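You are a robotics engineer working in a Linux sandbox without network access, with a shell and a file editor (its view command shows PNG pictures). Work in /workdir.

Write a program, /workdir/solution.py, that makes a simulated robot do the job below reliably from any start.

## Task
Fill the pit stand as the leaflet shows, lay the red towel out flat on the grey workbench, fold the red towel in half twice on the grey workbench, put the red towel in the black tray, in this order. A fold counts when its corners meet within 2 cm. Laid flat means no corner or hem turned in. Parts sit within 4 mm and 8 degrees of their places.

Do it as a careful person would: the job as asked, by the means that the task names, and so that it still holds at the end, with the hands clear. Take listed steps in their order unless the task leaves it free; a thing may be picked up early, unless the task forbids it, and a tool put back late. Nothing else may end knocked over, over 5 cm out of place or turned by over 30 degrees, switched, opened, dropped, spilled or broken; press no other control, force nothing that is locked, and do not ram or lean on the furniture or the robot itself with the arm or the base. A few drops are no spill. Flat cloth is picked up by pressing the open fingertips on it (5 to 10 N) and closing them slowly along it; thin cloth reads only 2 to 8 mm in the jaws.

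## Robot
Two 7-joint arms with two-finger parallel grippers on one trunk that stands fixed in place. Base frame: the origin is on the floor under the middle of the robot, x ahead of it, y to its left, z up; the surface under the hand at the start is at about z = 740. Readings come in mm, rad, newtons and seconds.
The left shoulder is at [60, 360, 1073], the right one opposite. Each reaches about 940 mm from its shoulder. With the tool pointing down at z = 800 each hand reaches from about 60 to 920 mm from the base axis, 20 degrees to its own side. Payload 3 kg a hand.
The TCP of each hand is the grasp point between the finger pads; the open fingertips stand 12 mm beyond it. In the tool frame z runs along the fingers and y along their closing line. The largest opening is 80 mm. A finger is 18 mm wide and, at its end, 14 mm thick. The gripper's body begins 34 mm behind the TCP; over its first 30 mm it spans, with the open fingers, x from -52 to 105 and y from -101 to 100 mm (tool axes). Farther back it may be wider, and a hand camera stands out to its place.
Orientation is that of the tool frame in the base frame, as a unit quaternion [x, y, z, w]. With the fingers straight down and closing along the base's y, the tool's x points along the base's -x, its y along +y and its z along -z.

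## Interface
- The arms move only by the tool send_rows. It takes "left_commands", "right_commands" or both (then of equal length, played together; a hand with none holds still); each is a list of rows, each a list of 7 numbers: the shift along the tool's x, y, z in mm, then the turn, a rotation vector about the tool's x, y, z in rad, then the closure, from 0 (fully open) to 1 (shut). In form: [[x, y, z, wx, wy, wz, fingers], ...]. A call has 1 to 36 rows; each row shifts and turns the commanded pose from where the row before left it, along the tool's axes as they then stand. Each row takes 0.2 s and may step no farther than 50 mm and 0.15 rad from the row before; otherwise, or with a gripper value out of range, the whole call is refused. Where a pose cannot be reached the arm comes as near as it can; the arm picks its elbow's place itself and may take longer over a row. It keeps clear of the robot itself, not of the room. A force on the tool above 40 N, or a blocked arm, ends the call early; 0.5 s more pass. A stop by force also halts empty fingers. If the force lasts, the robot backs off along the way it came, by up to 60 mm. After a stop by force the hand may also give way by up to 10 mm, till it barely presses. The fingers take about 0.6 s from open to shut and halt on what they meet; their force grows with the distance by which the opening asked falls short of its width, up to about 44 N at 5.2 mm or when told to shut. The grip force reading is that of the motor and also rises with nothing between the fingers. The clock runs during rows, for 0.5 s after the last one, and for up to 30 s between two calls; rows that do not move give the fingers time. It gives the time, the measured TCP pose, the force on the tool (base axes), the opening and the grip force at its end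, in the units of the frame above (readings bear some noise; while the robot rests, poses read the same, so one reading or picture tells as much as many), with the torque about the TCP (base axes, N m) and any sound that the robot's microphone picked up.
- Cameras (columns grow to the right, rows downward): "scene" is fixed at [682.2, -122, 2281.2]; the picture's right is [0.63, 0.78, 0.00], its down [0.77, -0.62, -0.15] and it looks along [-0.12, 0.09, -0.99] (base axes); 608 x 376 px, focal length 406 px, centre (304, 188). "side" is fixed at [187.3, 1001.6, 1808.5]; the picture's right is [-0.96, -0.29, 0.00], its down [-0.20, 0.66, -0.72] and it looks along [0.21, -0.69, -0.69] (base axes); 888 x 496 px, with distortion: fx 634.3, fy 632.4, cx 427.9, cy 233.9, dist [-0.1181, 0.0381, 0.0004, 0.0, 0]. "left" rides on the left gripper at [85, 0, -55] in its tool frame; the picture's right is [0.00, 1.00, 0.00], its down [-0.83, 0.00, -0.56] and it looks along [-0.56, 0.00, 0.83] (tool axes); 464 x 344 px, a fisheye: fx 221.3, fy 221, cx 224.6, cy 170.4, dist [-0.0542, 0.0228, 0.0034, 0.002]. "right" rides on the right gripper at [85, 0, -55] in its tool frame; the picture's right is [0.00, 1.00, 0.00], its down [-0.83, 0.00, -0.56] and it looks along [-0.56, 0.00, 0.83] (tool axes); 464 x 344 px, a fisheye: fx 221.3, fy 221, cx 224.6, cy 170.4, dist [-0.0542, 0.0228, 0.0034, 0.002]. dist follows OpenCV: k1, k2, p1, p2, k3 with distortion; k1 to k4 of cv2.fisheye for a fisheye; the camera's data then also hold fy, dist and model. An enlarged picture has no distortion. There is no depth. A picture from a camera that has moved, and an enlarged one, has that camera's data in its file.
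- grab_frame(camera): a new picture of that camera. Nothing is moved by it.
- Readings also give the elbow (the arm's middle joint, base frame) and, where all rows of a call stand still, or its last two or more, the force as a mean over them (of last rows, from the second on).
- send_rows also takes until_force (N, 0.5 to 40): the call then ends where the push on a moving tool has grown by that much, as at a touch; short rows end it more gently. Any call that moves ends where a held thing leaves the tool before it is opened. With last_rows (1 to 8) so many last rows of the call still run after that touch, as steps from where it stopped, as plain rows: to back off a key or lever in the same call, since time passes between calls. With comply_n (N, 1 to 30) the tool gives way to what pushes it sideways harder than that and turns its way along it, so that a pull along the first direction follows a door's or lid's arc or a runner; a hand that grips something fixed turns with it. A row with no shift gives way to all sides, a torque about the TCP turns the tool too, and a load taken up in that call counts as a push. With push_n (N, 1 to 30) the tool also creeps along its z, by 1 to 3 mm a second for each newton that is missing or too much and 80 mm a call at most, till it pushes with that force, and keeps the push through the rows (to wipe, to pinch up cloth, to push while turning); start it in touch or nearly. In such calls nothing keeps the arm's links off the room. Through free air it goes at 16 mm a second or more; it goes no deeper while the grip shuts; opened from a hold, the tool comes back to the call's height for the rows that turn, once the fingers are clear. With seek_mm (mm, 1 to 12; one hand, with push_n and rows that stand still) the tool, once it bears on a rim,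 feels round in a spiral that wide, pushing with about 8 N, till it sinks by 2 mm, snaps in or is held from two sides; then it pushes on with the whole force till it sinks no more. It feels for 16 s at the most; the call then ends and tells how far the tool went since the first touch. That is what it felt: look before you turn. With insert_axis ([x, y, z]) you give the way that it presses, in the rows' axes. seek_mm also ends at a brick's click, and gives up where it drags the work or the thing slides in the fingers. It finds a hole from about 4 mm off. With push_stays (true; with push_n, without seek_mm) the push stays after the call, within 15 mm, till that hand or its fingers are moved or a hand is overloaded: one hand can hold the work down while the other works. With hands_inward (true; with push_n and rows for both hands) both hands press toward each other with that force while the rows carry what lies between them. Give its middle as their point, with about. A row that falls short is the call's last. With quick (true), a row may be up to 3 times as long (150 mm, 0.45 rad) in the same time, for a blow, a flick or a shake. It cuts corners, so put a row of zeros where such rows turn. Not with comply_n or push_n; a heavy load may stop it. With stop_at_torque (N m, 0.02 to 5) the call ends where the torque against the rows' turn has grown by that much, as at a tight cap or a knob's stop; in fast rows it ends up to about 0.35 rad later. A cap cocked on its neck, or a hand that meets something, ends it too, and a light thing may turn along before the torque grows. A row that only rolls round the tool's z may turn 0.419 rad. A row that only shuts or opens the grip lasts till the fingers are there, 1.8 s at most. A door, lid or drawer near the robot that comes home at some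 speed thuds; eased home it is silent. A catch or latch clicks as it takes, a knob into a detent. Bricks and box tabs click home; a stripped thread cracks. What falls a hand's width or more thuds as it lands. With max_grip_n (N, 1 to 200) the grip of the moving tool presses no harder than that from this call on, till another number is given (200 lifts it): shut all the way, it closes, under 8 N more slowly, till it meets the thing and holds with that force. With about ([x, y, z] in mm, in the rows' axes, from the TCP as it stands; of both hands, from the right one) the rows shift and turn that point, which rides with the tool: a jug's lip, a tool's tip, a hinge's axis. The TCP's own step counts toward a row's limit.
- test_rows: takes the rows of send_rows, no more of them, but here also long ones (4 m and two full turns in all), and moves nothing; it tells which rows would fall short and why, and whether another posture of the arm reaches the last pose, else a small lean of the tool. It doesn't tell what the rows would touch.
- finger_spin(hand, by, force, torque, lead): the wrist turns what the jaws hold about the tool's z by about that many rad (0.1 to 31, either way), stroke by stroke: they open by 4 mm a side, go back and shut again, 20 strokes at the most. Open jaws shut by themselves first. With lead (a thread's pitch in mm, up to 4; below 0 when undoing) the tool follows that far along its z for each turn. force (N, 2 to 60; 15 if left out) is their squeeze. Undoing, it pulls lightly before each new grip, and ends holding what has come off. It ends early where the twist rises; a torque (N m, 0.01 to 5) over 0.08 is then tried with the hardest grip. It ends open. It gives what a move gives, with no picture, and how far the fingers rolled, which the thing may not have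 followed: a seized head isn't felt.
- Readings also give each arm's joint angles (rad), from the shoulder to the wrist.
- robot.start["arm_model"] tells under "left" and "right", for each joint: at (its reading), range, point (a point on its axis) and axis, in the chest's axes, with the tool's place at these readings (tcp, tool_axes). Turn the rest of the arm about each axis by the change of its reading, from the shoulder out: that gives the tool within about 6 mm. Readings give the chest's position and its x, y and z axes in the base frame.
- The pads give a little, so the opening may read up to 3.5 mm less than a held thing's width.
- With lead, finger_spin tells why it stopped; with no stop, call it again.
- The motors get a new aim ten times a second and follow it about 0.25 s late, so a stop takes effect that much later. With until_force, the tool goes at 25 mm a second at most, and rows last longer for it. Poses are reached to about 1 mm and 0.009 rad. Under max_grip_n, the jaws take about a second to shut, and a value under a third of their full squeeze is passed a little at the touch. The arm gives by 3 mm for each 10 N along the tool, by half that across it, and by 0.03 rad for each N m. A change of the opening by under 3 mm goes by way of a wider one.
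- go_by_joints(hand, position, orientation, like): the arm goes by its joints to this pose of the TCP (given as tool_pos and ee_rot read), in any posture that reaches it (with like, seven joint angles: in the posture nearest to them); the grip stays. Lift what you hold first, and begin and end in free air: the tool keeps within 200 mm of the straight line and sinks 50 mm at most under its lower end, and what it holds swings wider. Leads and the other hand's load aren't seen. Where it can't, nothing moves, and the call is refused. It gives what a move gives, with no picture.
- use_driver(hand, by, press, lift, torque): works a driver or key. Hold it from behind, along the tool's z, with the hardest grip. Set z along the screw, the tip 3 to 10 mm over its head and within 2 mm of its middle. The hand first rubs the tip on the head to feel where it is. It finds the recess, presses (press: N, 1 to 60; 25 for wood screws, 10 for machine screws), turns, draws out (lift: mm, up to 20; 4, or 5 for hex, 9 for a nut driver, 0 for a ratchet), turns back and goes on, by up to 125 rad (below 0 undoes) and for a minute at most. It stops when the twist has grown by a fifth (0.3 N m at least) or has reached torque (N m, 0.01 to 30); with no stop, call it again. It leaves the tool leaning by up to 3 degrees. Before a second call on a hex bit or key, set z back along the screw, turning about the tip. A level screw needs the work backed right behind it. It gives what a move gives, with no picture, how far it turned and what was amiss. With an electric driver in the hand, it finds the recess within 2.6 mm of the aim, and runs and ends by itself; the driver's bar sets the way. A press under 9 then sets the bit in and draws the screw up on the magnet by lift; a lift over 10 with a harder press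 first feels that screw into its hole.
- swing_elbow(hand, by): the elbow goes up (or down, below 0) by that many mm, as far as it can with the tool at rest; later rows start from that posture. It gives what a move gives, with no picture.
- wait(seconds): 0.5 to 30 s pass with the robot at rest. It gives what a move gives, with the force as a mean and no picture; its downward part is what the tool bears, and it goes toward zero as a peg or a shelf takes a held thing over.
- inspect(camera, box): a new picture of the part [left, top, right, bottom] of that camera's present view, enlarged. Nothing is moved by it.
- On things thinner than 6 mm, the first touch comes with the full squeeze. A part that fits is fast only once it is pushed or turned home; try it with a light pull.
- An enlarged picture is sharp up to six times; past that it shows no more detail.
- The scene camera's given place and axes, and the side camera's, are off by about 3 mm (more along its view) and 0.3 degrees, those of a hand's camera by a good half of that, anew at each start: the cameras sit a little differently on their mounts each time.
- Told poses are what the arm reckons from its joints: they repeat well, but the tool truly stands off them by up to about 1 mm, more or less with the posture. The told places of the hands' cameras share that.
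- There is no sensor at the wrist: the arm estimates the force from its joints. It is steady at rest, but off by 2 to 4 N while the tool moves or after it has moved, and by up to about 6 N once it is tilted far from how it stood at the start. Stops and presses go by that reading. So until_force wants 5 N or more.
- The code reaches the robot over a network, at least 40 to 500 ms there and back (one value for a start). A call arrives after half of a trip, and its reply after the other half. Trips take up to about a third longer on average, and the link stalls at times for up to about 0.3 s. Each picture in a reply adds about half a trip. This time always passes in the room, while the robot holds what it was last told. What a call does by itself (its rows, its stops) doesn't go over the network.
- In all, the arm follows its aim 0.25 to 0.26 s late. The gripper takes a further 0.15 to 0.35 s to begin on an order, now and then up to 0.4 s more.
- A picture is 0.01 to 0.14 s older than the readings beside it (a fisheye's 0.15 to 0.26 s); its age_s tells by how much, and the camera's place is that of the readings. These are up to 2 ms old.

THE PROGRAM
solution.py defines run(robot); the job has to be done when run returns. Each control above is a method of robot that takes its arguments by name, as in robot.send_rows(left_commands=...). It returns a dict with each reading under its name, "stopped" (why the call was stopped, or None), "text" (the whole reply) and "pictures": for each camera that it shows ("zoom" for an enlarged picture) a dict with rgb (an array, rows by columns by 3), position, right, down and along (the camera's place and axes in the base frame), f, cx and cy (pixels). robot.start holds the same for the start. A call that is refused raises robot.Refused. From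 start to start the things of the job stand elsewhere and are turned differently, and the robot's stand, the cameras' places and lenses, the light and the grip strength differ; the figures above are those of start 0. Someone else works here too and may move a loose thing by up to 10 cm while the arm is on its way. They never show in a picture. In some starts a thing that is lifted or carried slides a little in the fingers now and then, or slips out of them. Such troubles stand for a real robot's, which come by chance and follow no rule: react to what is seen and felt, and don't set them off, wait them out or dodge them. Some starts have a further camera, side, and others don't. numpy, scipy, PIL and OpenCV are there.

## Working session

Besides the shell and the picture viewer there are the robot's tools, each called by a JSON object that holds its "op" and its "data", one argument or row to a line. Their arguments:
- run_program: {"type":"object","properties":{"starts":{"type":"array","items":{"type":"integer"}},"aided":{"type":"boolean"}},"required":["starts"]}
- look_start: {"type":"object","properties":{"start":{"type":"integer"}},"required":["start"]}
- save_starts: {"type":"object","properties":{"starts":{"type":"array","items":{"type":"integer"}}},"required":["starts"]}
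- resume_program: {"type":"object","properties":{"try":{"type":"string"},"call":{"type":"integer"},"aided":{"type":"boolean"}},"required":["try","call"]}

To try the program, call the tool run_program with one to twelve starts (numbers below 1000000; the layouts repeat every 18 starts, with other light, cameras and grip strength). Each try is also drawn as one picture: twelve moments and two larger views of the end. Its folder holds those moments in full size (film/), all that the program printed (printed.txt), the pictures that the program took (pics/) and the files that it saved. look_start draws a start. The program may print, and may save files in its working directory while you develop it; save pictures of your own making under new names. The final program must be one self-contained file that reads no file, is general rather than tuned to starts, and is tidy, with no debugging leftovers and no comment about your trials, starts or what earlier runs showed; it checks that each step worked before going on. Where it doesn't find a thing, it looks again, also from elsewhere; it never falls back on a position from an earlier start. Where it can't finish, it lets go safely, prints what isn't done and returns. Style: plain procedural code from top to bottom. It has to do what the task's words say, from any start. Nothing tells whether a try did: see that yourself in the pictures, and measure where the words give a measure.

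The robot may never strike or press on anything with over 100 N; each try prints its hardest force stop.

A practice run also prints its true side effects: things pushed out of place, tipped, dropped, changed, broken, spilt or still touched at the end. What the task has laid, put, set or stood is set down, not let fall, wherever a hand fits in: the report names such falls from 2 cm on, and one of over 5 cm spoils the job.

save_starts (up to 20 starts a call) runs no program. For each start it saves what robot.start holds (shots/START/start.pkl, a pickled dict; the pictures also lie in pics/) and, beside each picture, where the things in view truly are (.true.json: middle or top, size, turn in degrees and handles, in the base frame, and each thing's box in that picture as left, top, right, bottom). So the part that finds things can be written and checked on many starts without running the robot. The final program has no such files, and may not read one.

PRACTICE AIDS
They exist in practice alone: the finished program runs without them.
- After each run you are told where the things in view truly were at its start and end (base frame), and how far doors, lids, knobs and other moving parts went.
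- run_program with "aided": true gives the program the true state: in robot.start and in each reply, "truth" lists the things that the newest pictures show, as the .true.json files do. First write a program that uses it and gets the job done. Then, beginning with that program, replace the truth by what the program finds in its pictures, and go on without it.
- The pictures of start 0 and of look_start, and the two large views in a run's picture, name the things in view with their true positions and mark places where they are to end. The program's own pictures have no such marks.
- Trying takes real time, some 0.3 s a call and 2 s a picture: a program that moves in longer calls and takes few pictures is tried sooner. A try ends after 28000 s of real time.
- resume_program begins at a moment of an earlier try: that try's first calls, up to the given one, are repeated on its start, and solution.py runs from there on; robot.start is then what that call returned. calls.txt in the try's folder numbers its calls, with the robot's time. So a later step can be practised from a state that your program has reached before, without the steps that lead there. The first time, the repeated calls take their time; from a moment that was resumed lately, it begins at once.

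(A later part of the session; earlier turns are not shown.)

```bash
cd /workdir; cat src/e_stand.py | head -c 29800
```

```text
# ---------------------------------------------------------------- holding parts

# How far above its foot a part is gripped: from its top end, and from its side.
END_GRIP = {'tube': 47.0, 'battery': 45.0, 'driver': 80.0}
SIDE_GRIP = {'tube': 14.0, 'battery': 13.0, 'driver': 47.0}
# The turn about its axis after which a part looks the same.
SAME_AFTER = {'tube': 15, 'battery': 180, 'driver': 60}
# How freely a part shifts along and turns about the axes of the tool that holds it.
IN_THE_FINGERS = {'tube': np.array([6, 6, 6, .01, .2, .002]), 'battery': np.array([6, 6, 6, .01, .2, .05]),
                  'driver': np.array([6, 6, 6, .03, .2, .01])}
LIFT = 125.0
PLAY = 13.0


def thickness(part, held):
    """How wide the part is between the fingers, given its pose in the tool frame."""
    return float(np.ptp(solid_of(part['kind'], held)[:, 1]))


def fingers_of(hand):
    finger = np.array([(x * wide, y, z) for x in (-1, 1) for z, wide, thick in ((12, 9.5, 14), (-34, 11, 26))
                       for y in (width_of(hand) / 2, width_of(hand) / 2 + thick)])
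    return [carry(pose_of(hand), finger * (1, side, 1)) for side in (-1, 1)]


def hold(hand, part, pose):
    """Keeps that the hand holds the part, which is now in this pose."""
    held = inverse(pose_of(hand)) @ pose
    S['held'][hand], part['let go'] = (part, held), False
    set_load(hand, carry(held, [(0, 0, 10), 2 * middle_of(SHAPES[part['kind']]) - 10 * UP]))
    forget(part['name'])


def check_hold(hand):
    part, held = S['held'][hand]
    if not thickness(part, held) - 9 < width_of(hand) < thickness(part, held) + 5:
        raise Trouble(f'the {part["name"]} is not in the {hand} hand')


def grip(hand, part, pose):
    """Shuts the fingers on the part, which is in this pose."""
    hold(hand, part, pose)
    if move({hand: [0.0]}, may_stop=True):
        move({hand: [0.0]})
    check_hold(hand)


def let_go(hand, by=PLAY):
    move({hand: [width_of(hand) + by]}, may_stop=True)
    S['held'].pop(hand, None)
    set_load(hand)


def find_in_hand(hand, view):
    """The pose of the held part, which may have slid or swung in the fingers, as the hand's camera sees it."""
    part, held = S['held'][hand]
    shape, tool = SHAPES[part['kind']], pose_of(hand)
    slips = [tool @ turn([0, 1, 0], swing) @ held @ shift(0, 0, slid) for swing in range(-32, 33, 8) for slid in (-16, -8, 0, 8)]
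    starts = [(tool @ held, 0.8), (tool @ held, 2.5)] + [(p, 1.2) for p in best_matches(view, shape, part['colour'], slips, 0.7)]
    fits = [refine(view, shape, start, IN_THE_FINGERS[part['kind']], spread, tool, fingers_of(hand)) for start, spread in starts]
    pose, share = max(fits, key=lambda fit: fit[1] - 0.005 * apart(part['kind'], fit[0], tool @ held))
    S['score'] = [round(f[1], 2) for f in fits]
    if share < 0.45:
        raise Trouble(f'the {part["name"]} is not seen in the {hand} hand')
    hold(hand, part, pose)
    return pose


def look_at_held(hand):
    check_hold(hand)
    part, held = S['held'][hand]
    solid = solid_of(part['kind'], pose_of(hand) @ held)
    return find_in_hand(hand, look(hand, np.vstack([solid + 15 * axis for axis in np.vstack([np.eye(3), -np.eye(3)])])))


def lower_to_touch(hand, pose, force=6.0):
    """Goes slowly to the pose; tells whether the hand met something on the way."""
    return bool(move({hand: [pose]}, pace=4.0, may_stop=True, until_force=force))


# ---------------------------------------------------------------- picking up and putting down

def end_grips(part):
    """The ways to hold a part from its top end, each with the least cost of seating it so."""
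    kind = part['kind']
    spins = {'tube': range(0, 360, 15), 'battery': range(0, 360, 90), 'driver': range(0, 360, 60)}[kind]
    grips = [{'grip': pointing_down([0, 0, END_GRIP[kind]], spin, lean), 'spin': spin, 'lean': lean, 'cost': 0}
             for spin in spins for lean in (0, -12, 12, -24, -34)]
    costs = {}
    for hand in HANDS:
        for seating in ways_to_seat(hand, part, grips, 7.0):
            costs.setdefault((hand, seating['spin'] % SAME_AFTER[kind], seating['lean']), seating['cost'])
    return {hand: [dict(g, cost=costs[key] + abs(g['lean']) / 8) for g in grips
                   for key in [(hand, g['spin'] % SAME_AFTER[kind], g['lean'])] if key in costs] for hand in HANDS}


def side_grips(part, pose):
    """The ways to take a lying part from above, with the camera on the side of its top or of its foot."""
    place = carry(pose, [0, 0, SIDE_GRIP[part['kind']]])
    floor = solid_of(part['kind'], pose)[:, 2].min()
    return [{'grip': inverse(pose) @ pointing_down(at_height(place, max(place[2], floor + 13 + min(abs(lean), 25) / 10)),
                                                   heading(pose[:3, 2]) + end, lean), 'spin': end, 'lean': lean, 'cost': abs(lean) / 5}
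            for end in (0, 180) for lean in (22, 12, 0, -12, -25, -40)]


def go_together(a, b):
    """Tells whether two hands can hold one part with these grips."""
    return ball_gap(carry(a, HAND_BALLS[:, :3]), HAND_BALLS[:, 3],
                    carry(b, HAND_BALLS[:, :3]), HAND_BALLS[:, 3]) > HAND_TO_HAND_GAP + 4


def ways_with(hand, part, grips, pose, play=PLAY, ignore=()):
    """The ways to come down on the part in this pose with one of the grips, the best first."""
    ways = []
    widths = [round(thickness(part, inverse(g['grip'])) / 2) * 2 for g in grips]
    for width in set(widths):
        options = [dict(g, poses=[raised(pose @ g['grip'], LIFT), pose @ g['grip']])
                   for g, w in zip(grips, widths) if w == width]
        ways += ways_to_do(hand, options, width + play, (part['name'], *ignore), S['parked'][OTHER[hand]])
    return sorted(ways, key=lambda w: w['cost'])


def hindrance(hand, tool, point, ignore):
    """A cost for how nearly something stands between the point and the hand's camera."""
    sight = np.linspace(point, place_of(tool @ S['mount'][hand]), 20)[1:]
    return np.clip(20 - min(distance_to(name, sight).min() for name in S['obstacles'] if name not in ignore), 0, 30) / 6


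def ways_to_pick(hand, part, pose, grips):
    """Prefers grips that keep off the shirt and let the camera see the part."""
    grips = [dict(g, cost=g['cost'] + hindrance(hand, raised(pose @ g['grip'], LIFT), centre_of(part), [part['name']]))
             for g in grips]
    return (ways_with(hand, part, grips, pose)
            or [dict(w, cost=w['cost'] + 8, snug=True) for w in ways_with(hand, part, grips, pose, 6.0, ['shirt', 'towel'])])


def ways_to_seat(hand, part, grips, play):
    """Prefers grips that let the camera see the hole."""
    rim = raised(seat_of(part), HOLE_DEPTH)
    grips = [dict(g, cost=g['cost'] + hindrance(hand, rim @ g['grip'], place_of(rim), ['stand', part['name']]) ** 2 / 5)
             for g in grips]
    return ways_with(hand, part, grips, seat_of(part), play)


def alike(kind, pose):
    """The poses in which a resting part looks as it does in this one."""
    middle = shift(carry(pose, middle_of(SHAPES[kind])))
    step = 180 if kind == 'battery' else 3 if pose[2, 2] > 0.9 else 360
    return [middle @ turn(UP, spin) @ inverse(middle) @ pose for spin in range(0, 360, step)]


def neighbours(part, within):
    loose = [p for p in S['parts'] if p is not part and p['name'] in S['poses'] and not p['seated']]
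    return [p for p in loose if length(centre_of(p) - centre_of(part)) < within]


def look_at_part(hand, part):
    """Finds the part and its neighbours anew from close by; tells how far it is from where it was thought to be."""
    before, centre = S['poses'][part['name']], centre_of(part)
    view = look(hand, box_corners(centre, (150, 150, 70)))
    for other in neighbours(part, 70):
        pose = find_part(view, other, centre_of(other), 12)
        if pose is not None:
            note(other['name'], other['kind'], pose)
    pose = find_part(view, part, centre, lenience=0.1)
    if pose is None:
        pose = find_part(chart(hand, (centre[:2] - 220).astype(int), (centre[:2] + 220).astype(int), 1.6), part)
    if pose is None:
        forget(part['name'])
        part['not at'] = [before]
        raise Trouble(f'the {part["name"]} is no longer where it was')
    pose = min(alike(part['kind'], pose), key=lambda p: angle_between(p, before))
    note(part['name'], part['kind'], pose)
    return apart(part['kind'], pose, before)


def pick(hand, part, way_in):
    """Takes the part up; False, with nothing touched, if it lies otherwise than was planned for."""
    park(OTHER[hand])
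    rise(hand)
    travel(hand, way_in['joints'][0])
    if look_at_part(hand, part) > 9:
        return False
    pose = S['poses'][part['name']]
    tool, width = pose @ way_in['grip'], thickness(part, inverse(way_in['grip']))
    S['opening'][hand] = width + (7.0 if way_in.get('snug') else PLAY)
    move({hand: [raised(tool, LIFT - 20), raised_to(tool, solid_of(part['kind'], pose)[:, 2].max() + 24)]}, pace=20.0)
    lower_to_touch(hand, tool, 8.0)
    if pose_of(hand)[2, 3] > tool[2, 3] + 4:
        raise Trouble(f'the hand met something on its way down to the {part["name"]}')
    grip(hand, part, pose)
    move({hand: [raised(tool, 15), raised(tool, LIFT)]}, pace=25.0)
    look_at_held(hand)
    return True


def shared_place():
    """The place on the bench that is most free and well within the reach of both hands."""
    places = np.array([(x, y, BENCH_Z) for x in range(380, 621, 15) for y in range(-150, 181, 15)])
    far = np.max([length((places - shoulder(hand))[:, :2]) for hand in HANDS], 0)
    return places[np.argmax(np.minimum(free_room(places), 110) - 0.25 * np.abs(far - 580))]


def spare_place(away_from):
    """A free place, within the left hand's reach, where a part is in nobody's way."""
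    places = np.array([(x, y, BENCH_Z) for x in range(330, 720, 15) for y in range(-150, 620, 15)])
    apart = np.minimum(length((places - away_from)[:, :2]), length(places - shared_place()))
    reach = length((places - shoulder('left'))[:, :2])
    return places[np.argmax(3 * np.minimum(free_room(places), 70) + np.minimum(apart, 220) - 0.2 * np.abs(reach - 500))]


def put_down(hand, place):
    """Sets the held part down: upright if it is held so, else with its foot toward the right arm."""
    park(OTHER[hand])
    rise(hand)
    part, held = S['held'][hand]
    axis = held[:3, 2]
    endwise = abs(axis[2]) > 0.7
    square = -45 if endwise and part['kind'] == 'driver' else wrap(np.degrees(np.arctan2(-axis[0], -axis[2])), 90)
    options = []
    for camera, lean in itertools.product(range(0, 360, 20), (square, -40, -20, 0)):
        tool = pointing_down(place, camera, lean)
        solid = solid_of(part['kind'], tool @ held)
        tool = shift(place - at_height((solid.min(0) + solid.max(0)) / 2, solid[:, 2].min())) @ tool
        askew = wrap(heading((tool @ held)[:3, 2]) - heading(place - shoulder('right')))
        options.append({'poses': [raised(tool, LIFT), tool], 'cost': abs(lean - square) + (not endwise) * abs(askew) / 60})
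    tool = go_to_one_of(hand, options, width_of(hand) + PLAY)['poses'][-1]
    check_hold(hand)
    move({hand: [raised(tool, 25)]}, pace=25.0)
    lower_to_touch(hand, raised(tool, -4))
    pose = pose_of(hand) @ held
    let_go(hand)
    move({hand: [raised(tool, LIFT)]}, pace=25.0)
    rest = max((rest for rest, _ in RESTS[part['kind']]), key=lambda rest: abs(rest[2, :3] @ pose[2, :3]))
    along = 0 if rest[2, 2] > 0.9 else 2
    note(part['name'], part['kind'], shift(at_height(place_of(pose), BENCH_Z))
         @ turn(UP, heading(pose[:3, along]) - heading(rest[:3, along])) @ rest)


def hand_over(giver, grips):
    """Passes the part, held by its side, to the other hand, which takes it by its top end with one of the grips."""
    taker = OTHER[giver]
    part, held = S['held'][giver]
    place, plans = at_height(shared_place(), BENCH_Z + 165), []
    outward = -np.sign(held[0, 2])
    grips = [g for g in grips if go_together(inverse(held), g['grip'])] or grips
    for bearing, lean in itertools.product((0, -20, 20), (45, 58)):
        tool = pointing_down(place, outward * SIDE[giver] * 90 + bearing, outward * lean)
        takes = [dict(g, poses=[tool @ held @ shift(0, 0, 55) @ g['grip']] + 2 * [tool @ held @ g['grip']])
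                 for g in grips]
        gives = [{'poses': [tool, tool, tool @ shift(0, 0, -70)], 'cost': 0}]
        plans.append(best_pair({giver: gives, taker: takes}, 45.0))
    if not any(plans):
        raise Trouble(f'there is no way to pass the {part["name"]} from hand to hand')
    plan = min(filter(None, plans), key=lambda p: p['cost'])
    travel(giver, plan[giver]['joints'][0])
    travel(taker, plan[taker]['joints'][0])
    tool, pose = pose_of(giver), look_at_held(giver)
    view = look(taker, carry(pose, box_corners(middle_of(SHAPES[part['kind']]), (70, 70, 120))))
    starts = [pose @ shift(0, 0, slid) for slid in (0, -4, 4, -8, 8)]
    fits = [refine(view, SHAPES[part['kind']], start, IN_THE_FINGERS[part['kind']], 1.2, tool, fingers_of(giver))
            for start in [pose] + best_matches(view, SHAPES[part['kind']], part['colour'], starts, 0.7)]
    log('taker', [round(f[1], 2) for f in fits], err(part, pose, tool), [err(part, f[0], tool) for f in fits])
    pose, _ = max(fits + [(pose, 0.5)], key=lambda fit: fit[1] - 0.005 * apart(part['kind'], fit[0], pose))
    take = pose @ plan[taker]['grip']
    if length(place_of(take - tool)) < 25 or angle_between(take, pose_of(taker)) > 14:
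        raise Trouble(f'the {part["name"]} has slid too far in the fingers')
    S['opening'][taker] = thickness(part, inverse(plan[taker]['grip'])) + PLAY + 3
    move({taker: [pose @ shift(0, 0, 50) @ plan[taker]['grip'], S['opening'][taker]]})
    lower_to_touch(taker, take, 8.0)
    if length(place_of(pose_of(taker) - take)) > 4:
        raise Trouble('the hands met')
    grip(taker, part, pose)
    let_go(giver, PLAY + 5)
    move({giver: [tool @ shift(0, 0, -70)]}, pace=25.0)
    check_hold(taker)


def make_room_for(part):
    """Moves the part to where both hands get at it, or else moves the loose part that stands nearest to it."""
    others = neighbours(part, 130)
    others.sort(key=lambda p: length(centre_of(p) - centre_of(part)) - 5 * centre_of(p)[2])
    for moved in [part] + others[:2]:
        pose, kind = S['poses'][moved['name']], moved['kind']
        grips = side_grips(moved, pose) if pose[2, 2] < 0.9 else [
            {'grip': pointing_down([0, 0, END_GRIP[kind]], spin, lean), 'cost': abs(lean) / 8}
            for spin in range(0, 360, 30 if kind == 'tube' else 90) for lean in (0, -15, 15, -30, -42)]
        plans = [(w['cost'], hand, w) for hand in HANDS for w in ways_to_pick(hand, moved, pose, grips)[:1]]
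        if plans:
            _, hand, way_in = min(plans, key=lambda plan: plan[0])
            S['plan'] = [(round(c, 1), a, None, moved['name'], w.get('lean'), w.get('snug')) for c, a, w in plans]
            if pick(hand, moved, way_in):
                put_down(hand, shared_place() if moved is part else spare_place(centre_of(part)))
            return
    raise Trouble(f'no hand can get at the {part["name"]}')


def take_by_its_top(part):
    """Gets the part into a hand so that it can be seated; tells which hand, or None after a step toward that."""
    pose, grips = S['poses'][part['name']], end_grips(part)
    plans = []
    for hand, dislike in (('left', 0), ('right', 3)):
        if pose[2, 2] > 0.9:
            plans += [(w['cost'] + dislike, hand, w, hand, pose) for w in ways_to_pick(hand, part, pose, grips[hand])[:1]]
            continue
        for lying in alike(part['kind'], pose):
            gives = [(give, [g['cost'] for g in grips[hand] if go_together(give['grip'], g['grip'])])
                     for give in side_grips(part, lying)]
            gives = [dict(give, cost=give['cost'] + min(takes) + dislike) for give, takes in gives if takes]
            plans += [(w['cost'], OTHER[hand], w, hand, lying) for w in ways_to_pick(OTHER[hand], part, lying, gives)[:1]]
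    if not plans:
        make_room_for(part)
        return None
    _, picker, way_in, seater, pose = min(plans, key=lambda plan: plan[0])
    S['plan'] = [(round(c, 1), a, b, w.get('spin'), w.get('lean'), w.get('snug')) for c, a, w, b, _ in plans]
    note(part['name'], part['kind'], pose)
    if not pick(picker, part, way_in):
        return None
    if seater != picker:
        hand_over(picker, grips[seater])
    return seater


# ---------------------------------------------------------------- seating parts

def held_screens(hand):
    if hand not in S['held']:
        return fingers_of(hand)
    part, held = S['held'][hand]
    return fingers_of(hand) + [carry(pose_of(hand) @ held, corners) for _, corners in SHAPES[part['kind']]]


def fit_stand(hand, view, pose, reach=0):
    """The pose of the stand near this one, and the share of its edges that the view shows there."""
    def fit(shape, start, slack, spread):
        seated = [solid_of(p['kind'], seat_of(p, start)) for p in S['parts'] if p['seated']]
        return refine(view, shape, start, slack, spread, screens=held_screens(hand) + seated)

    def best(fits):
        return max(fits, key=lambda entry: entry[1] - 0.005 * apart('stand', entry[0], pose))

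    rough = pose
    if reach:
        maps = features(view, 'blue', place_of(pose), 1.4)
        _, slid = max((slide_to_match(maps, stand_shape(), pose @ turn(UP, spin), reach) for spin in (-3, -1.5, 0, 1.5, 3)),
                      key=lambda entry: entry[0])
        rough, _ = best(fit(stand_shape(), start, ON_THE_LEVEL, 2.5) for start in (pose, slid))
    mostly_holes = stand_shape() + 2 * stand_shape()[1:]
    return best(fit(mostly_holes, rough @ shift(x, y, 0), np.array([3, 3, .5, 0, 0, .02]), 1.0)
                for x, y in itertools.product((0, -2.2, 2.2), repeat=2))


def look_at_stand(hand):
    """Finds the stand anew from the hand; tells how far it is from where it was thought to be."""
    before = S['poses']['stand']
    view = look(hand, box_corners(place_of(before), (240, 240, 20)))
    pose, share = fit_stand(hand, view, before, 20)
    if share < 0.72:
        found = find_large(chart(hand, (before[:2, 3] - 250).astype(int), (before[:2, 3] + 250).astype(int), 1.2), 'stand')
        if found is not None:
            found = min(found, found @ turn(UP, 180), key=lambda p: angle_between(p, before))
            view = look(hand, box_corners(place_of(found), (240, 240, 20)))
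            pose, share = max((pose, share), fit_stand(hand, view, found, 20), key=lambda fit: fit[1])
    if share < 0.5:
        raise Trouble('the stand is not seen')
    note('stand', 'stand', raised_to(pose, BENCH_Z))
    return apart('stand', pose, before)


def line_up(hand, gap):
    """Brings the foot of the held part over its hole, by pictures that show both; gives the tool's seated pose."""
    part, stand = S['held'][hand][0], S['poses']['stand']
    for attempt in range(6):
        check_hold(hand)
        tool, rim = pose_of(hand), raised(seat_of(part), HOLE_DEPTH)
        view = look(hand, np.vstack([solid_of(part['kind'], tool @ S['held'][hand][1]), carry(rim, ring(52, 0))]))
        pose = find_in_hand(hand, view)
        stand, share = fit_stand(hand, view, stand)
        if share < 0.35:
            raise Trouble('the stand is not seen under the part')
        seat = seat_of(part, stand)
        spin = heading(pose[:3, 0]) - heading(seat[:3, 0])
        seat = seat @ turn(UP, spin - (0 if part['kind'] == 'tube' else wrap(spin, SAME_AFTER[part['kind']])))
        over = raised(seat, HOLE_DEPTH + gap)
        off = place_of(over - pose)
        log('line_up', off.round(2).tolist(), 'ang %.1f' % angle_between(over, pose), 'share %.2f' % share, S['score'], 'stand', place_of(stand), 'held', place_of(S['held'][hand][1]), S['held'][hand][1][:3,2]*57.3, err(part, pose, tool))
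        if length(off[:2]) < 0.8 + 0.2 * attempt and abs(off[2]) < 6 and angle_between(over, pose) < 1 + 0.3 * attempt:
            return shift(off * (1, 1, 0)) @ raised(tool, seat[2, 3] - pose[2, 3])
        tool = over @ inverse(pose) @ tool
        move({hand: [raised(tool, 8), tool]}, pace=10.0)
    raise Trouble(f'the {part["name"]} does not stay over its hole')


def note_seated(part):
    part['seated'] = part['let go'] = True
    note(part['name'], part['kind'], seat_of(part))


def check_seated(hand, part):
    """Looks whether the part stands upright and home in its hole; if that is not seen, it has to be sought anew."""
    seat = seat_of(part)
    view = look(hand, np.vstack([solid_of(part['kind'], raised(seat, 10)), carry(seat, ring(60, HOLE_DEPTH))]))
    shown = [(paint, np.maximum(corners, (-99, -99, HOLE_DEPTH))) for paint, corners in SHAPES[part['kind']]]
    score, _ = slide_to_match(features(view, part['colour'], place_of(seat), 1.1), shown, seat, 7)
    log('sits %.2f' % score, part['name'])
    if score < (0.25 if part['colour'] == 'silver' else 0.4):
        part['seated'], part['not at'] = False, [seat]
        forget(part['name'])


def insert(hand):
    """Sets the held part down in its hole and lets go of it."""
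    park(OTHER[hand])
    part = S['held'][hand][0]
    for _ in range(4):
        held = S['held'][hand][1]
        grips = [{'grip': turn(UP, spin) @ inverse(held), 'cost': 0} for spin in range(0, 360, SAME_AFTER[part['kind']])]
        ways = ways_to_seat(hand, part, grips, 3.0)
        if not ways:
            raise Trouble(f'the {part["name"]} cannot be seated as it is held')
        travel(hand, ways[0]['joints'][0])
        look_at_held(hand)
        if look_at_stand(hand) < 12 and angle_between(held, S['held'][hand][1]) < 6:
            break
    else:
        raise Trouble('the stand does not keep still')
    seated = seat_of(part) @ ways[0]['grip'] @ held @ inverse(S['held'][hand][1])
    move({hand: [raised(seated, LIFT - 15), raised(seated, HOLE_DEPTH + 8)]}, pace=20.0)
    for attempt in range(4):
        seated = line_up(hand, 4.0)
        move({hand: [raised(seated, HOLE_DEPTH + 2), raised(seated, -4)]}, pace=3.0, may_stop=True, until_force=6.0)
        log('inserted', pose_of(hand)[2, 3] - seated[2, 3], force_on(hand), width_of(hand))
        if pose_of(hand)[2, 3] > seated[2, 3] + 4:
            move({hand: 4 * [0.0]}, may_stop=True, push_n=8.0, seek_mm=3.0 + attempt / 2,
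                 insert_axis=(-pose_of(hand)[2, :3]).tolist())
        if pose_of(hand)[2, 3] < seated[2, 3] + 4:
            break
        move({hand: [raised_to(pose_of(hand), seated[2, 3] + HOLE_DEPTH + 6)]}, pace=8.0)
    else:
        raise Trouble(f'the {part["name"]} does not go into its hole')
    let_go(hand, 8.0)
    note_seated(part)
    move({hand: [raised(pose_of(hand), 30), raised(pose_of(hand), LIFT)]}, pace=20.0, may_stop=True)
    check_seated(hand, part)


def free_hands():
    """Draws both hands back and sets down what they still hold."""
    for hand in HANDS:
        if hand in S['held'] and width_of(hand) < 6:
            let_go(hand, 30.0)
    if length(place_of(pose_of('left') - pose_of('right'))) < 120:
        empty = 'left' if 'right' in S['held'] else 'right'
        let_go(empty)
        move({empty: [pose_of(empty) @ shift(0, 0, -70)]}, may_stop=True)
    for hand in HANDS:
        rise(hand)
    for hand in list(S['held']):
        put_down(hand, shared_place())


def persist(step, recover, *arguments):
    """Repeats a step till it tells that it is done; after a trouble it first recovers."""
    S['troubles'], last = 0, None
    for _ in range(40):
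        try:
            if last:
                recover()
            last = None
            if step(*arguments):
                return
        except Trouble as trouble:
            log('TROUBLE', trouble)
            S['troubles'], last = S['troubles'] + 1, trouble
            if S['troubles'] > 7:
                break
    raise last or Trouble('it did not work in many tries')


def seat_part(part):
    """One step toward getting the part into its hole; tells whether it is there."""
    log('PART', part['name'])
    if part['name'] not in S['poses']:
        survey()
        if part['name'] not in S['poses'] and part['let go']:
            note_seated(part)
            return True
        part['not at'] = []
    if part['name'] not in S['poses']:
        raise Trouble(f'the {part["name"]} is not seen')
    hand = take_by_its_top(part)
    if hand:
        insert(hand)
    return part['seated']


def look_down_on_stand():
    """Finds the stand from close by, and by that how far off the camera is that first saw it."""
    if 'stand' not in S['poses']:
        survey()
        return False
    park('right')
    over = at_height(place_of(S['poses']['stand']), HOVER_Z - 20)
    go_to_one_of('left', [{'poses': [pointing_down(over, camera, lean)], 'cost': abs(lean + 15) / 10}
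                          for camera in range(0, 360, 45) for lean in (0, -15, -30)])
    before = place_of(S['poses']['stand'])
    calibrate('left')
    look_at_stand('left')
    correct_drift(S['seen by'].pop('stand', 'left'), place_of(S['poses']['stand']) - before)
    return True


def fill_stand():
    persist(look_down_on_stand, free_hands)
    for final in (False, True):
        for part in S['parts']:
            if not part['seated']:
                persist(seat_part, free_hands, part)
        if not final:
            persist(look_down_on_stand, free_hands)
            for part in S['parts']:
                check_seated('left', part)
```

```bash
cd /workdir; cat tmp/t5.py; python3 tmp/t5.py 029; ls runs | tail -14; ls runs/029_50 | head -20; cat tmp/ts.py
```

```text
exec(open('/workdir/tmp/lib.py').read())
import re
def tip(v,h):
    S['now']=v['now']; return carry(pose_of(h),(0,0,12))
def cor(v): return np.array([t for t in v['truth'] if t['name']=='red towel'][0]['own_corners'])
for run in sorted(glob.glob('/workdir/runs/%s*'%sys.argv[1])):
    run=os.path.basename(run); ev=[]
    for l in open(f'/workdir/runs/{run}/log.txt'):
        m=re.search(r'#\d+ view (\d+)',l)
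        if m: n=int(m[1])
        m=re.search(r'TOWEL (\w+)',l)
        if m and m[1] not in('early','top'): ev.append((m[1],n))
    for i,(t,n) in enumerate(ev):
        if t=='pinched' and i+2<len(ev):
            a,b,c,d=[V(run,ev[i+k][1]) for k in (-1,0,1,2)]; e=V(run,ev[i+3][1]) if i+3<len(ev) else None
            for h in HANDS:
                k=length(cor(a)-tip(b,h)).argmin(); g=length(cor(a)-tip(d,h)).argmin(); u=unit((cor(a)[g]-cor(a)[k])*(1,1,0)); w=np.cross(UP,u)*SIDE[h]
                L=(cor(a)[g]-cor(a)[k])@u; F=(cor(b)[g]-tip(b,h))@u; s=(cor(d)[g]-tip(d,h))@u
                print(run[-2:],n,h[0],'L %.0f z0 %.0f inset %.0f,%.0f drag %.0f arcdrag %.0f g %.0f short %.0f w %.1f'%(L,cor(a)[k][2],(tip(b,h)-cor(a)[k])@u,-(tip(b,h)-cor(a)[k])@w,(cor(a)[g]-cor(b)[g])@u,(cor(b)[g]-cor(d)[g])@u,L-F,s,b['now'][h+'_width']),
                  'inhand %.0f %.0f %.0f'%tuple((cor(d)[k]-tip(d,h))@np.array([u,w,UP]).T),'pred %.0f'%(L-F-s),'' if e is None else 'err %.0f %.0f %.0f'%tuple((cor(e)[k]-cor(e)[g])@np.array([u,w,UP]).T))
50 33 l L 313 z0 746 inset 16,18 drag 16 arcdrag -2 g 32 short 34 w 5.5 inhand -2 17 2 pred -1 err -4 -9 16
50 33 r L 318 z0 747 inset 20,15 drag 29 arcdrag -6 g 49 short 40 w 4.5 inhand -1 10 11 pred 9 err -6 6 6
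50 45 l L 286 z0 764 inset 10,10 drag 9 arcdrag -9 g 19 short 49 w 6.8 inhand 1 8 21 pred -30 err -16 -4 10
50 45 r L 292 z0 764 inset 10,-132 drag 10 arcdrag -8 g 20 short 51 w 12.9 inhand -1 -127 21 pred -31 err -20 -2 4
54 55 l L 291 z0 744 inset 16,19 drag 15 arcdrag -4 g 31 short 34 w 5.1 inhand -1 16 0 pred -3 err -2 -8 2
54 55 r L 295 z0 743 inset 17,14 drag 16 arcdrag -3 g 33 short 39 w 5.9 inhand -1 16 3 pred -5 err -12 2 16
54 67 l L 308 z0 753 inset 10,13 drag 14 arcdrag -8 g 24 short 51 w 7.4 inhand -0 12 24 pred -27 err -10 -2 5
54 67 r L 308 z0 753 inset 13,-123 drag 14 arcdrag -8 g 27 short 41 w 12.9 inhand -10 -120 24 pred -15 err -10 2 5
55 61 l L 305 z0 743 inset 17,19 drag 18 arcdrag -9 g 35 short 40 w 5.8 inhand -1 17 5 pred -5 err -6 -8 17
55 61 r L 317 z0 743 inset 16,15 drag 17 arcdrag -6 g 33 short 42 w 5.5 inhand -0 14 0 pred -8 err -11 6 16
55 73 l L 293 z0 764 inset 11,12 drag 12 arcdrag -5 g 23 short 49 w 6.3 inhand -2 10 24 pred -26 err -15 -0 5
55 73 r L 293 z0 764 inset 15,-124 drag 12 arcdrag -5 g 27 short 38 w 12.8 inhand -13 -126 25 pred -11 err -15 0 5
60 40 l L 308 z0 748 inset 16,17 drag 13 arcdrag -4 g 29 short 35 w 5.2 inhand -2 15 4 pred -7 err -10 -3 11
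60 40 r L 317 z0 747 inset 16,14 drag 17 arcdrag -3 g 33 short 38 w 4.2 inhand 2 -2 23 pred -5 err -6 2 6
60 52 l L 291 z0 757 inset 19,16 drag 8 arcdrag -10 g 27 short 52 w 5.9 inhand -2 8 11 pred -25 err -31 1 14
60 52 r L 289 z0 768 inset 7,-127 drag 8 arcdrag -10 g 15 short 52 w 7.0 inhand -1 -126 23 pred -37 err -17 1 6
61 35 l L 311 z0 743 inset 17,17 drag 10 arcdrag -4 g 27 short 35 w 5.1 inhand -2 15 0 pred -8 err -4 -10 19
61 35 r L 316 z0 748 inset 19,14 drag 20 arcdrag -7 g 38 short 42 w 4.1 inhand -0 -1 29 pred -4 err -7 2 7
61 47 l L 288 z0 762 inset 6,13 drag 13 arcdrag -9 g 19 short 54 w 6.8 inhand 0 20 14 pred -35 err -19 6 3
61 47 r L 288 z0 762 inset 14,-132 drag 13 arcdrag -9 g 27 short 41 w 13.3 inhand -13 -139 14 pred -15 err -19 -6 3
62 46 l L 293 z0 743 inset 16,17 drag 15 arcdrag -8 g 31 short 40 w 7.3 inhand -2 15 0 pred -9 err -7 -8 15
62 46 r L 295 z0 743 inset 20,17 drag 12 arcdrag -1 g 32 short 34 w 9.7 inhand -4 16 5 pred -2 err -6 2 14
62 58 l L 310 z0 758 inset 11,9 drag 2 arcdrag -13 g 13 short 59 w 4.3 inhand -0 6 8 pred -46 err -39 0 0
62 58 r L 310 z0 758 inset 12,-122 drag 2 arcdrag -13 g 14 short 61 w 13.8 inhand 2 -119 7 pred -47 err -39 -0 0
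63 38 l L 312 z0 747 inset 14,16 drag 17 arcdrag -2 g 32 short 34 w 5.5 inhand -2 14 2 pred -3 err -7 -6 16
63 38 r L 316 z0 747 inset 18,18 drag 14 arcdrag -5 g 32 short 38 w 5.5 inhand -1 12 12 pred -6 err -4 1 6
63 50 l L 292 z0 763 inset 12,10 drag 9 arcdrag -13 g 21 short 52 w 5.5 inhand -0 8 22 pred -30 err -18 -2 5
63 50 r L 292 z0 763 inset 10,-128 drag 9 arcdrag -13 g 19 short 53 w 7.0 inhand 1 -128 23 pred -35 err -18 2 5
64 44 l L 307 z0 746 inset 15,15 drag 12 arcdrag -6 g 27 short 39 w 5.0 inhand -1 11 0 pred -12 err -11 -10 13
64 44 r L 317 z0 746 inset 19,17 drag 22 arcdrag -6 g 41 short 41 w 4.5 inhand 0 21 23 pred -1 err -5 6 6
64 56 l L 285 z0 764 inset 9,8 drag 15 arcdrag -18 g 24 short 52 w 12.8 inhand -0 9 23 pred -28 err 7 -15 11
64 56 r L 291 z0 764 inset 4,-128 drag 15 arcdrag -17 g 18 short 62 w 6.0 inhand 4 -126 24 pred -44 err 1 9 8
67 55 l L 293 z0 748 inset 16,19 drag 16 arcdrag -2 g 32 short 34 w 6.2 inhand -1 16 6 pred -2 err -3 -11 17
67 55 r L 296 z0 746 inset 18,14 drag 15 arcdrag -2 g 33 short 37 w 7.8 inhand -2 14 4 pred -4 err -7 12 10
67 67 l L 305 z0 760 inset 8,17 drag 16 arcdrag -11 g 23 short 45 w 6.8 inhand -0 5 19 pred -21 err -2 -7 13
67 67 r L 317 z0 760 inset 11,-122 drag 20 arcdrag -11 g 31 short 48 w 12.7 inhand -4 -110 19 pred -17 err -10 3 8
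026_start38
027_start39
028_start50
029_start50
029_start54
029_start55
029_start60
029_start61
029_start62
029_start63
029_start64
029_start67
029_start69
029_start71
# ts.py RUN : one line of towel events per start
import re,glob,sys,numpy as np
for r in sorted(glob.glob('/workdir/runs/%s*'%sys.argv[1])):
    out=[]; n=0; sized=True
    for l in open(r+'/log.txt'):
        m=re.search(r'#\d+ view (\d+)',l)
        if m: n=int(m[1]); continue
        w=l.split()
        if len(w)<3: continue
        if 'TOWEL seen' in l:
            d=[int(x) for x in re.findall(r'(\d+)\.',l.split(']]')[1])]; op=float(w[4]); sized=False
            out.append('\n   ' if len(' '.join(out).split('\n')[-1])>150 else '|'); out.append('v%d %.2f'%(n,op)+(' d%d,%d'%tuple(d[:2]) if .45<op<.6 and d[2]>250 else ' D%d'%d[-1] if op<.32 else ''))
        elif w[2]=='size' and not sized:
            a=[float(x) for x in re.findall(r'-?\d+\.?\d*',l.split('size')[1])]; sized=True
            if a[2]<30: out.append('%.0fx%.0f/%.0f'%tuple(a))
        elif w[2] in('drag','spread','DONE'): out.append(w[2]+(w[3] if w[2]=='spread' else '')+('@'+w[0] if w[2]=='DONE' else ''))
        elif w[2:4]==['tray','slid']: out.append('slid')
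        elif 'TOWEL pinched' in l: out.append('FOLD')
        elif 'TOWEL held' in l: out.append('PUT')
        elif w[2]=='TROUBLE': out.append('!'+w[0]+' '+' '.join(w[3:])[:70]+'!')
        elif 'leant' in l or 'out of reach' in l: out.append('?'+w[0]+' '+' '.join(w[4:])[:50])
        elif 'Error' in l: out.append(l.strip()[:80])
    print(r.split('start')[1],*out)ls: cannot access 'runs/029_50': No such file or directory
```

```bash
cd /workdir; cat tmp/f2.py; (OMP_NUM_THREADS=1 timeout 3000 python3 tmp/f2.py "range(18)" > tmp/f2.out 2>&1 &) ; cat tmp/t8.py tmp/t2.py tmp/fake.py
```

```text
exec(open('/workdir/tmp/lib.py').read())
def pick(hand,part,w):
    put_arm(hand,w['joints'][-1]); hold(hand,part,S['poses'][part['name']]); put_arm(hand,w['joints'][0]); return True
look_at_held=lambda h:None
class Done(Exception): pass
def travel(h,q): raise Done()
_bp=best_pair
def best_pair(*a):
    r=_bp(*a); S['ho'].append(r and round(r['cost'])); return r
def put_down(h,p):
    part,_=S['held'][h]; S['ho']=[p[:2].tolist(),round(free_room(p))]; note(part['name'],part['kind'],shift(p)@RESTS[part['kind']][0][0])
for s in map(int,sys.argv[1:]):
    true_scene(s); o='%2d'%s; t0=time.time()
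    for p in S['parts']:
        fake_park('right'); fake_park('left'); S['ho']=[]
        try: take_by_its_top(p)
        except Done: pass
        except Trouble as e: o+=' !!'+str(e)
        c=min(S['plan'],key=lambda x:x[0]); o+=' |%.0f %s>%s'%(c[0],c[1][0],str(c[2])[0])+(' %s/%s'%c[3:5] if c[3] is not None else '')+(' S' if c[5] else '')
        if S['ho']: o+=' '+(str(min([x for x in S['ho'] if x] or [0])) if c[2] else str(S["ho"]))
        p['seated']=True; note(p['name'],p['kind'],seat_of(p)); S['held'].clear(); set_load('left'); set_load('right')
        for h in HANDS: put_arm(h,S['robot'].start[h+'_joint angles'])
    print(o,'%.0fs'%(time.time()-t0),flush=True)
__name__='x'
exec(open('/workdir/tmp/t2.py').read())
class Stop(Exception): pass
def fake_towel(pose,size,layers):
    c=rectangle(pose,size); rim=np.vstack([np.linspace(a,b,150) for a,b in zip(c,np.roll(c,-1,0))])
    return {'rim':rim,'pose':pose,'size':np.array(size),'layers':layers,'corners':[{'place':c[i],'hems':unit([c[i-3]-c[i],c[i-1]-c[i]]),'doubt':0} for i in range(4)]}
def pinch(plan,*a): raise Stop(''.join('%s%s %.0f'%(h[0],w['lean'],w['cost']) for h,w in plan.items()))
def lay_flat(t): raise Stop('NONE')
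for s in eval(sys.argv[1]):
    filled(s); out=[]; log=lambda *a: out.extend(a[1:])
    sheet=choose_sheet(); aside=tray_aside(sheet_edge(sheet)[None],40)[0]; note('tray','tray',shift(0,-aside,0)@S['poses']['tray'])
    out+=['ahead %.0f'%free_room(sheet_edge(sheet)+100*sheet[:3,0],['tray']).min()]
    c=fake_towel(sheet,(298,318),1)['corners']
    for l,r in ((0,1),(3,2)):
        p=plan_spread(sheet,{'left':c[l],'right':c[r]},1); out.append('-' if not p else '%.0f'%(p['left']['cost']+p['right']['cost']))
    try: put_in_tray(fake_towel(sheet@shift(75,80,0),(152,160),4))
    except Stop as e: out.append(e)
    print(s,*out,place_of(S['poses']['tray'])[:2].round(),S['poses']['bench'][:2,3])
exec(open('/workdir/tmp/lib.py').read()); load('f_cloth','g_towel'); log=print
def filled(s):
    T=true_scene(s)
    for p in S['parts']: note_seated(p)
    fake_park('left'); fake_park('right'); begin_with_towel(); return T
if __name__=='__main__':
  for s in range(18):
    filled(s); t0=time.time(); print(s,end=' ')
    try: choose_sheet()
    except Trouble as e: print(e)
  print(time.time()-t0)
__name__='x'
exec(open('/workdir/tmp/t2.py').read())
peek=tw=lambda *a:None
def call(control,**a):
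    if control=='go_by_joints': put_arm(a['hand'],a['like'])
    elif control=='send_rows':
        for h in HANDS:
            for r in a.get(h+'_commands',[]):
                assert length(r[:3])<=50 and length(r[3:6])<=.15,r
                g=pose_of(h)@nudge(r[:6]); q,ok=solve_joints(h,joints_of(h)[None],g[None],5); put_arm(h,q[0]); S['now'][h+'_width']=max(80*(1-r[6]),4)
                if not ok[0] or (q<S['arms'][h]['low']-.06).any() or (q>S['arms'][h]['high']+.06).any(): print('LIMIT',h,q)
    else: raise Exception(control)
    return {'stopped':None}
corner_shift=lambda h,t,c,e:e
def look(*a): return None
def refine(*a,**k): return a[2],.8
look_at_tray=lambda h:np.zeros(3)
find_tray=lambda v:np.zeros(3)
run=sys.argv[1]; seq=[int(n) for n in sys.argv[2:]]
def clear_views():
    for h in HANDS: rise(h)
    park('left'); park('right',True); yield V(run,seq.pop(0))
filled(int(run.split('start')[1])%18)
while seq: print('--',seq[0]); print(tend_towel())
```

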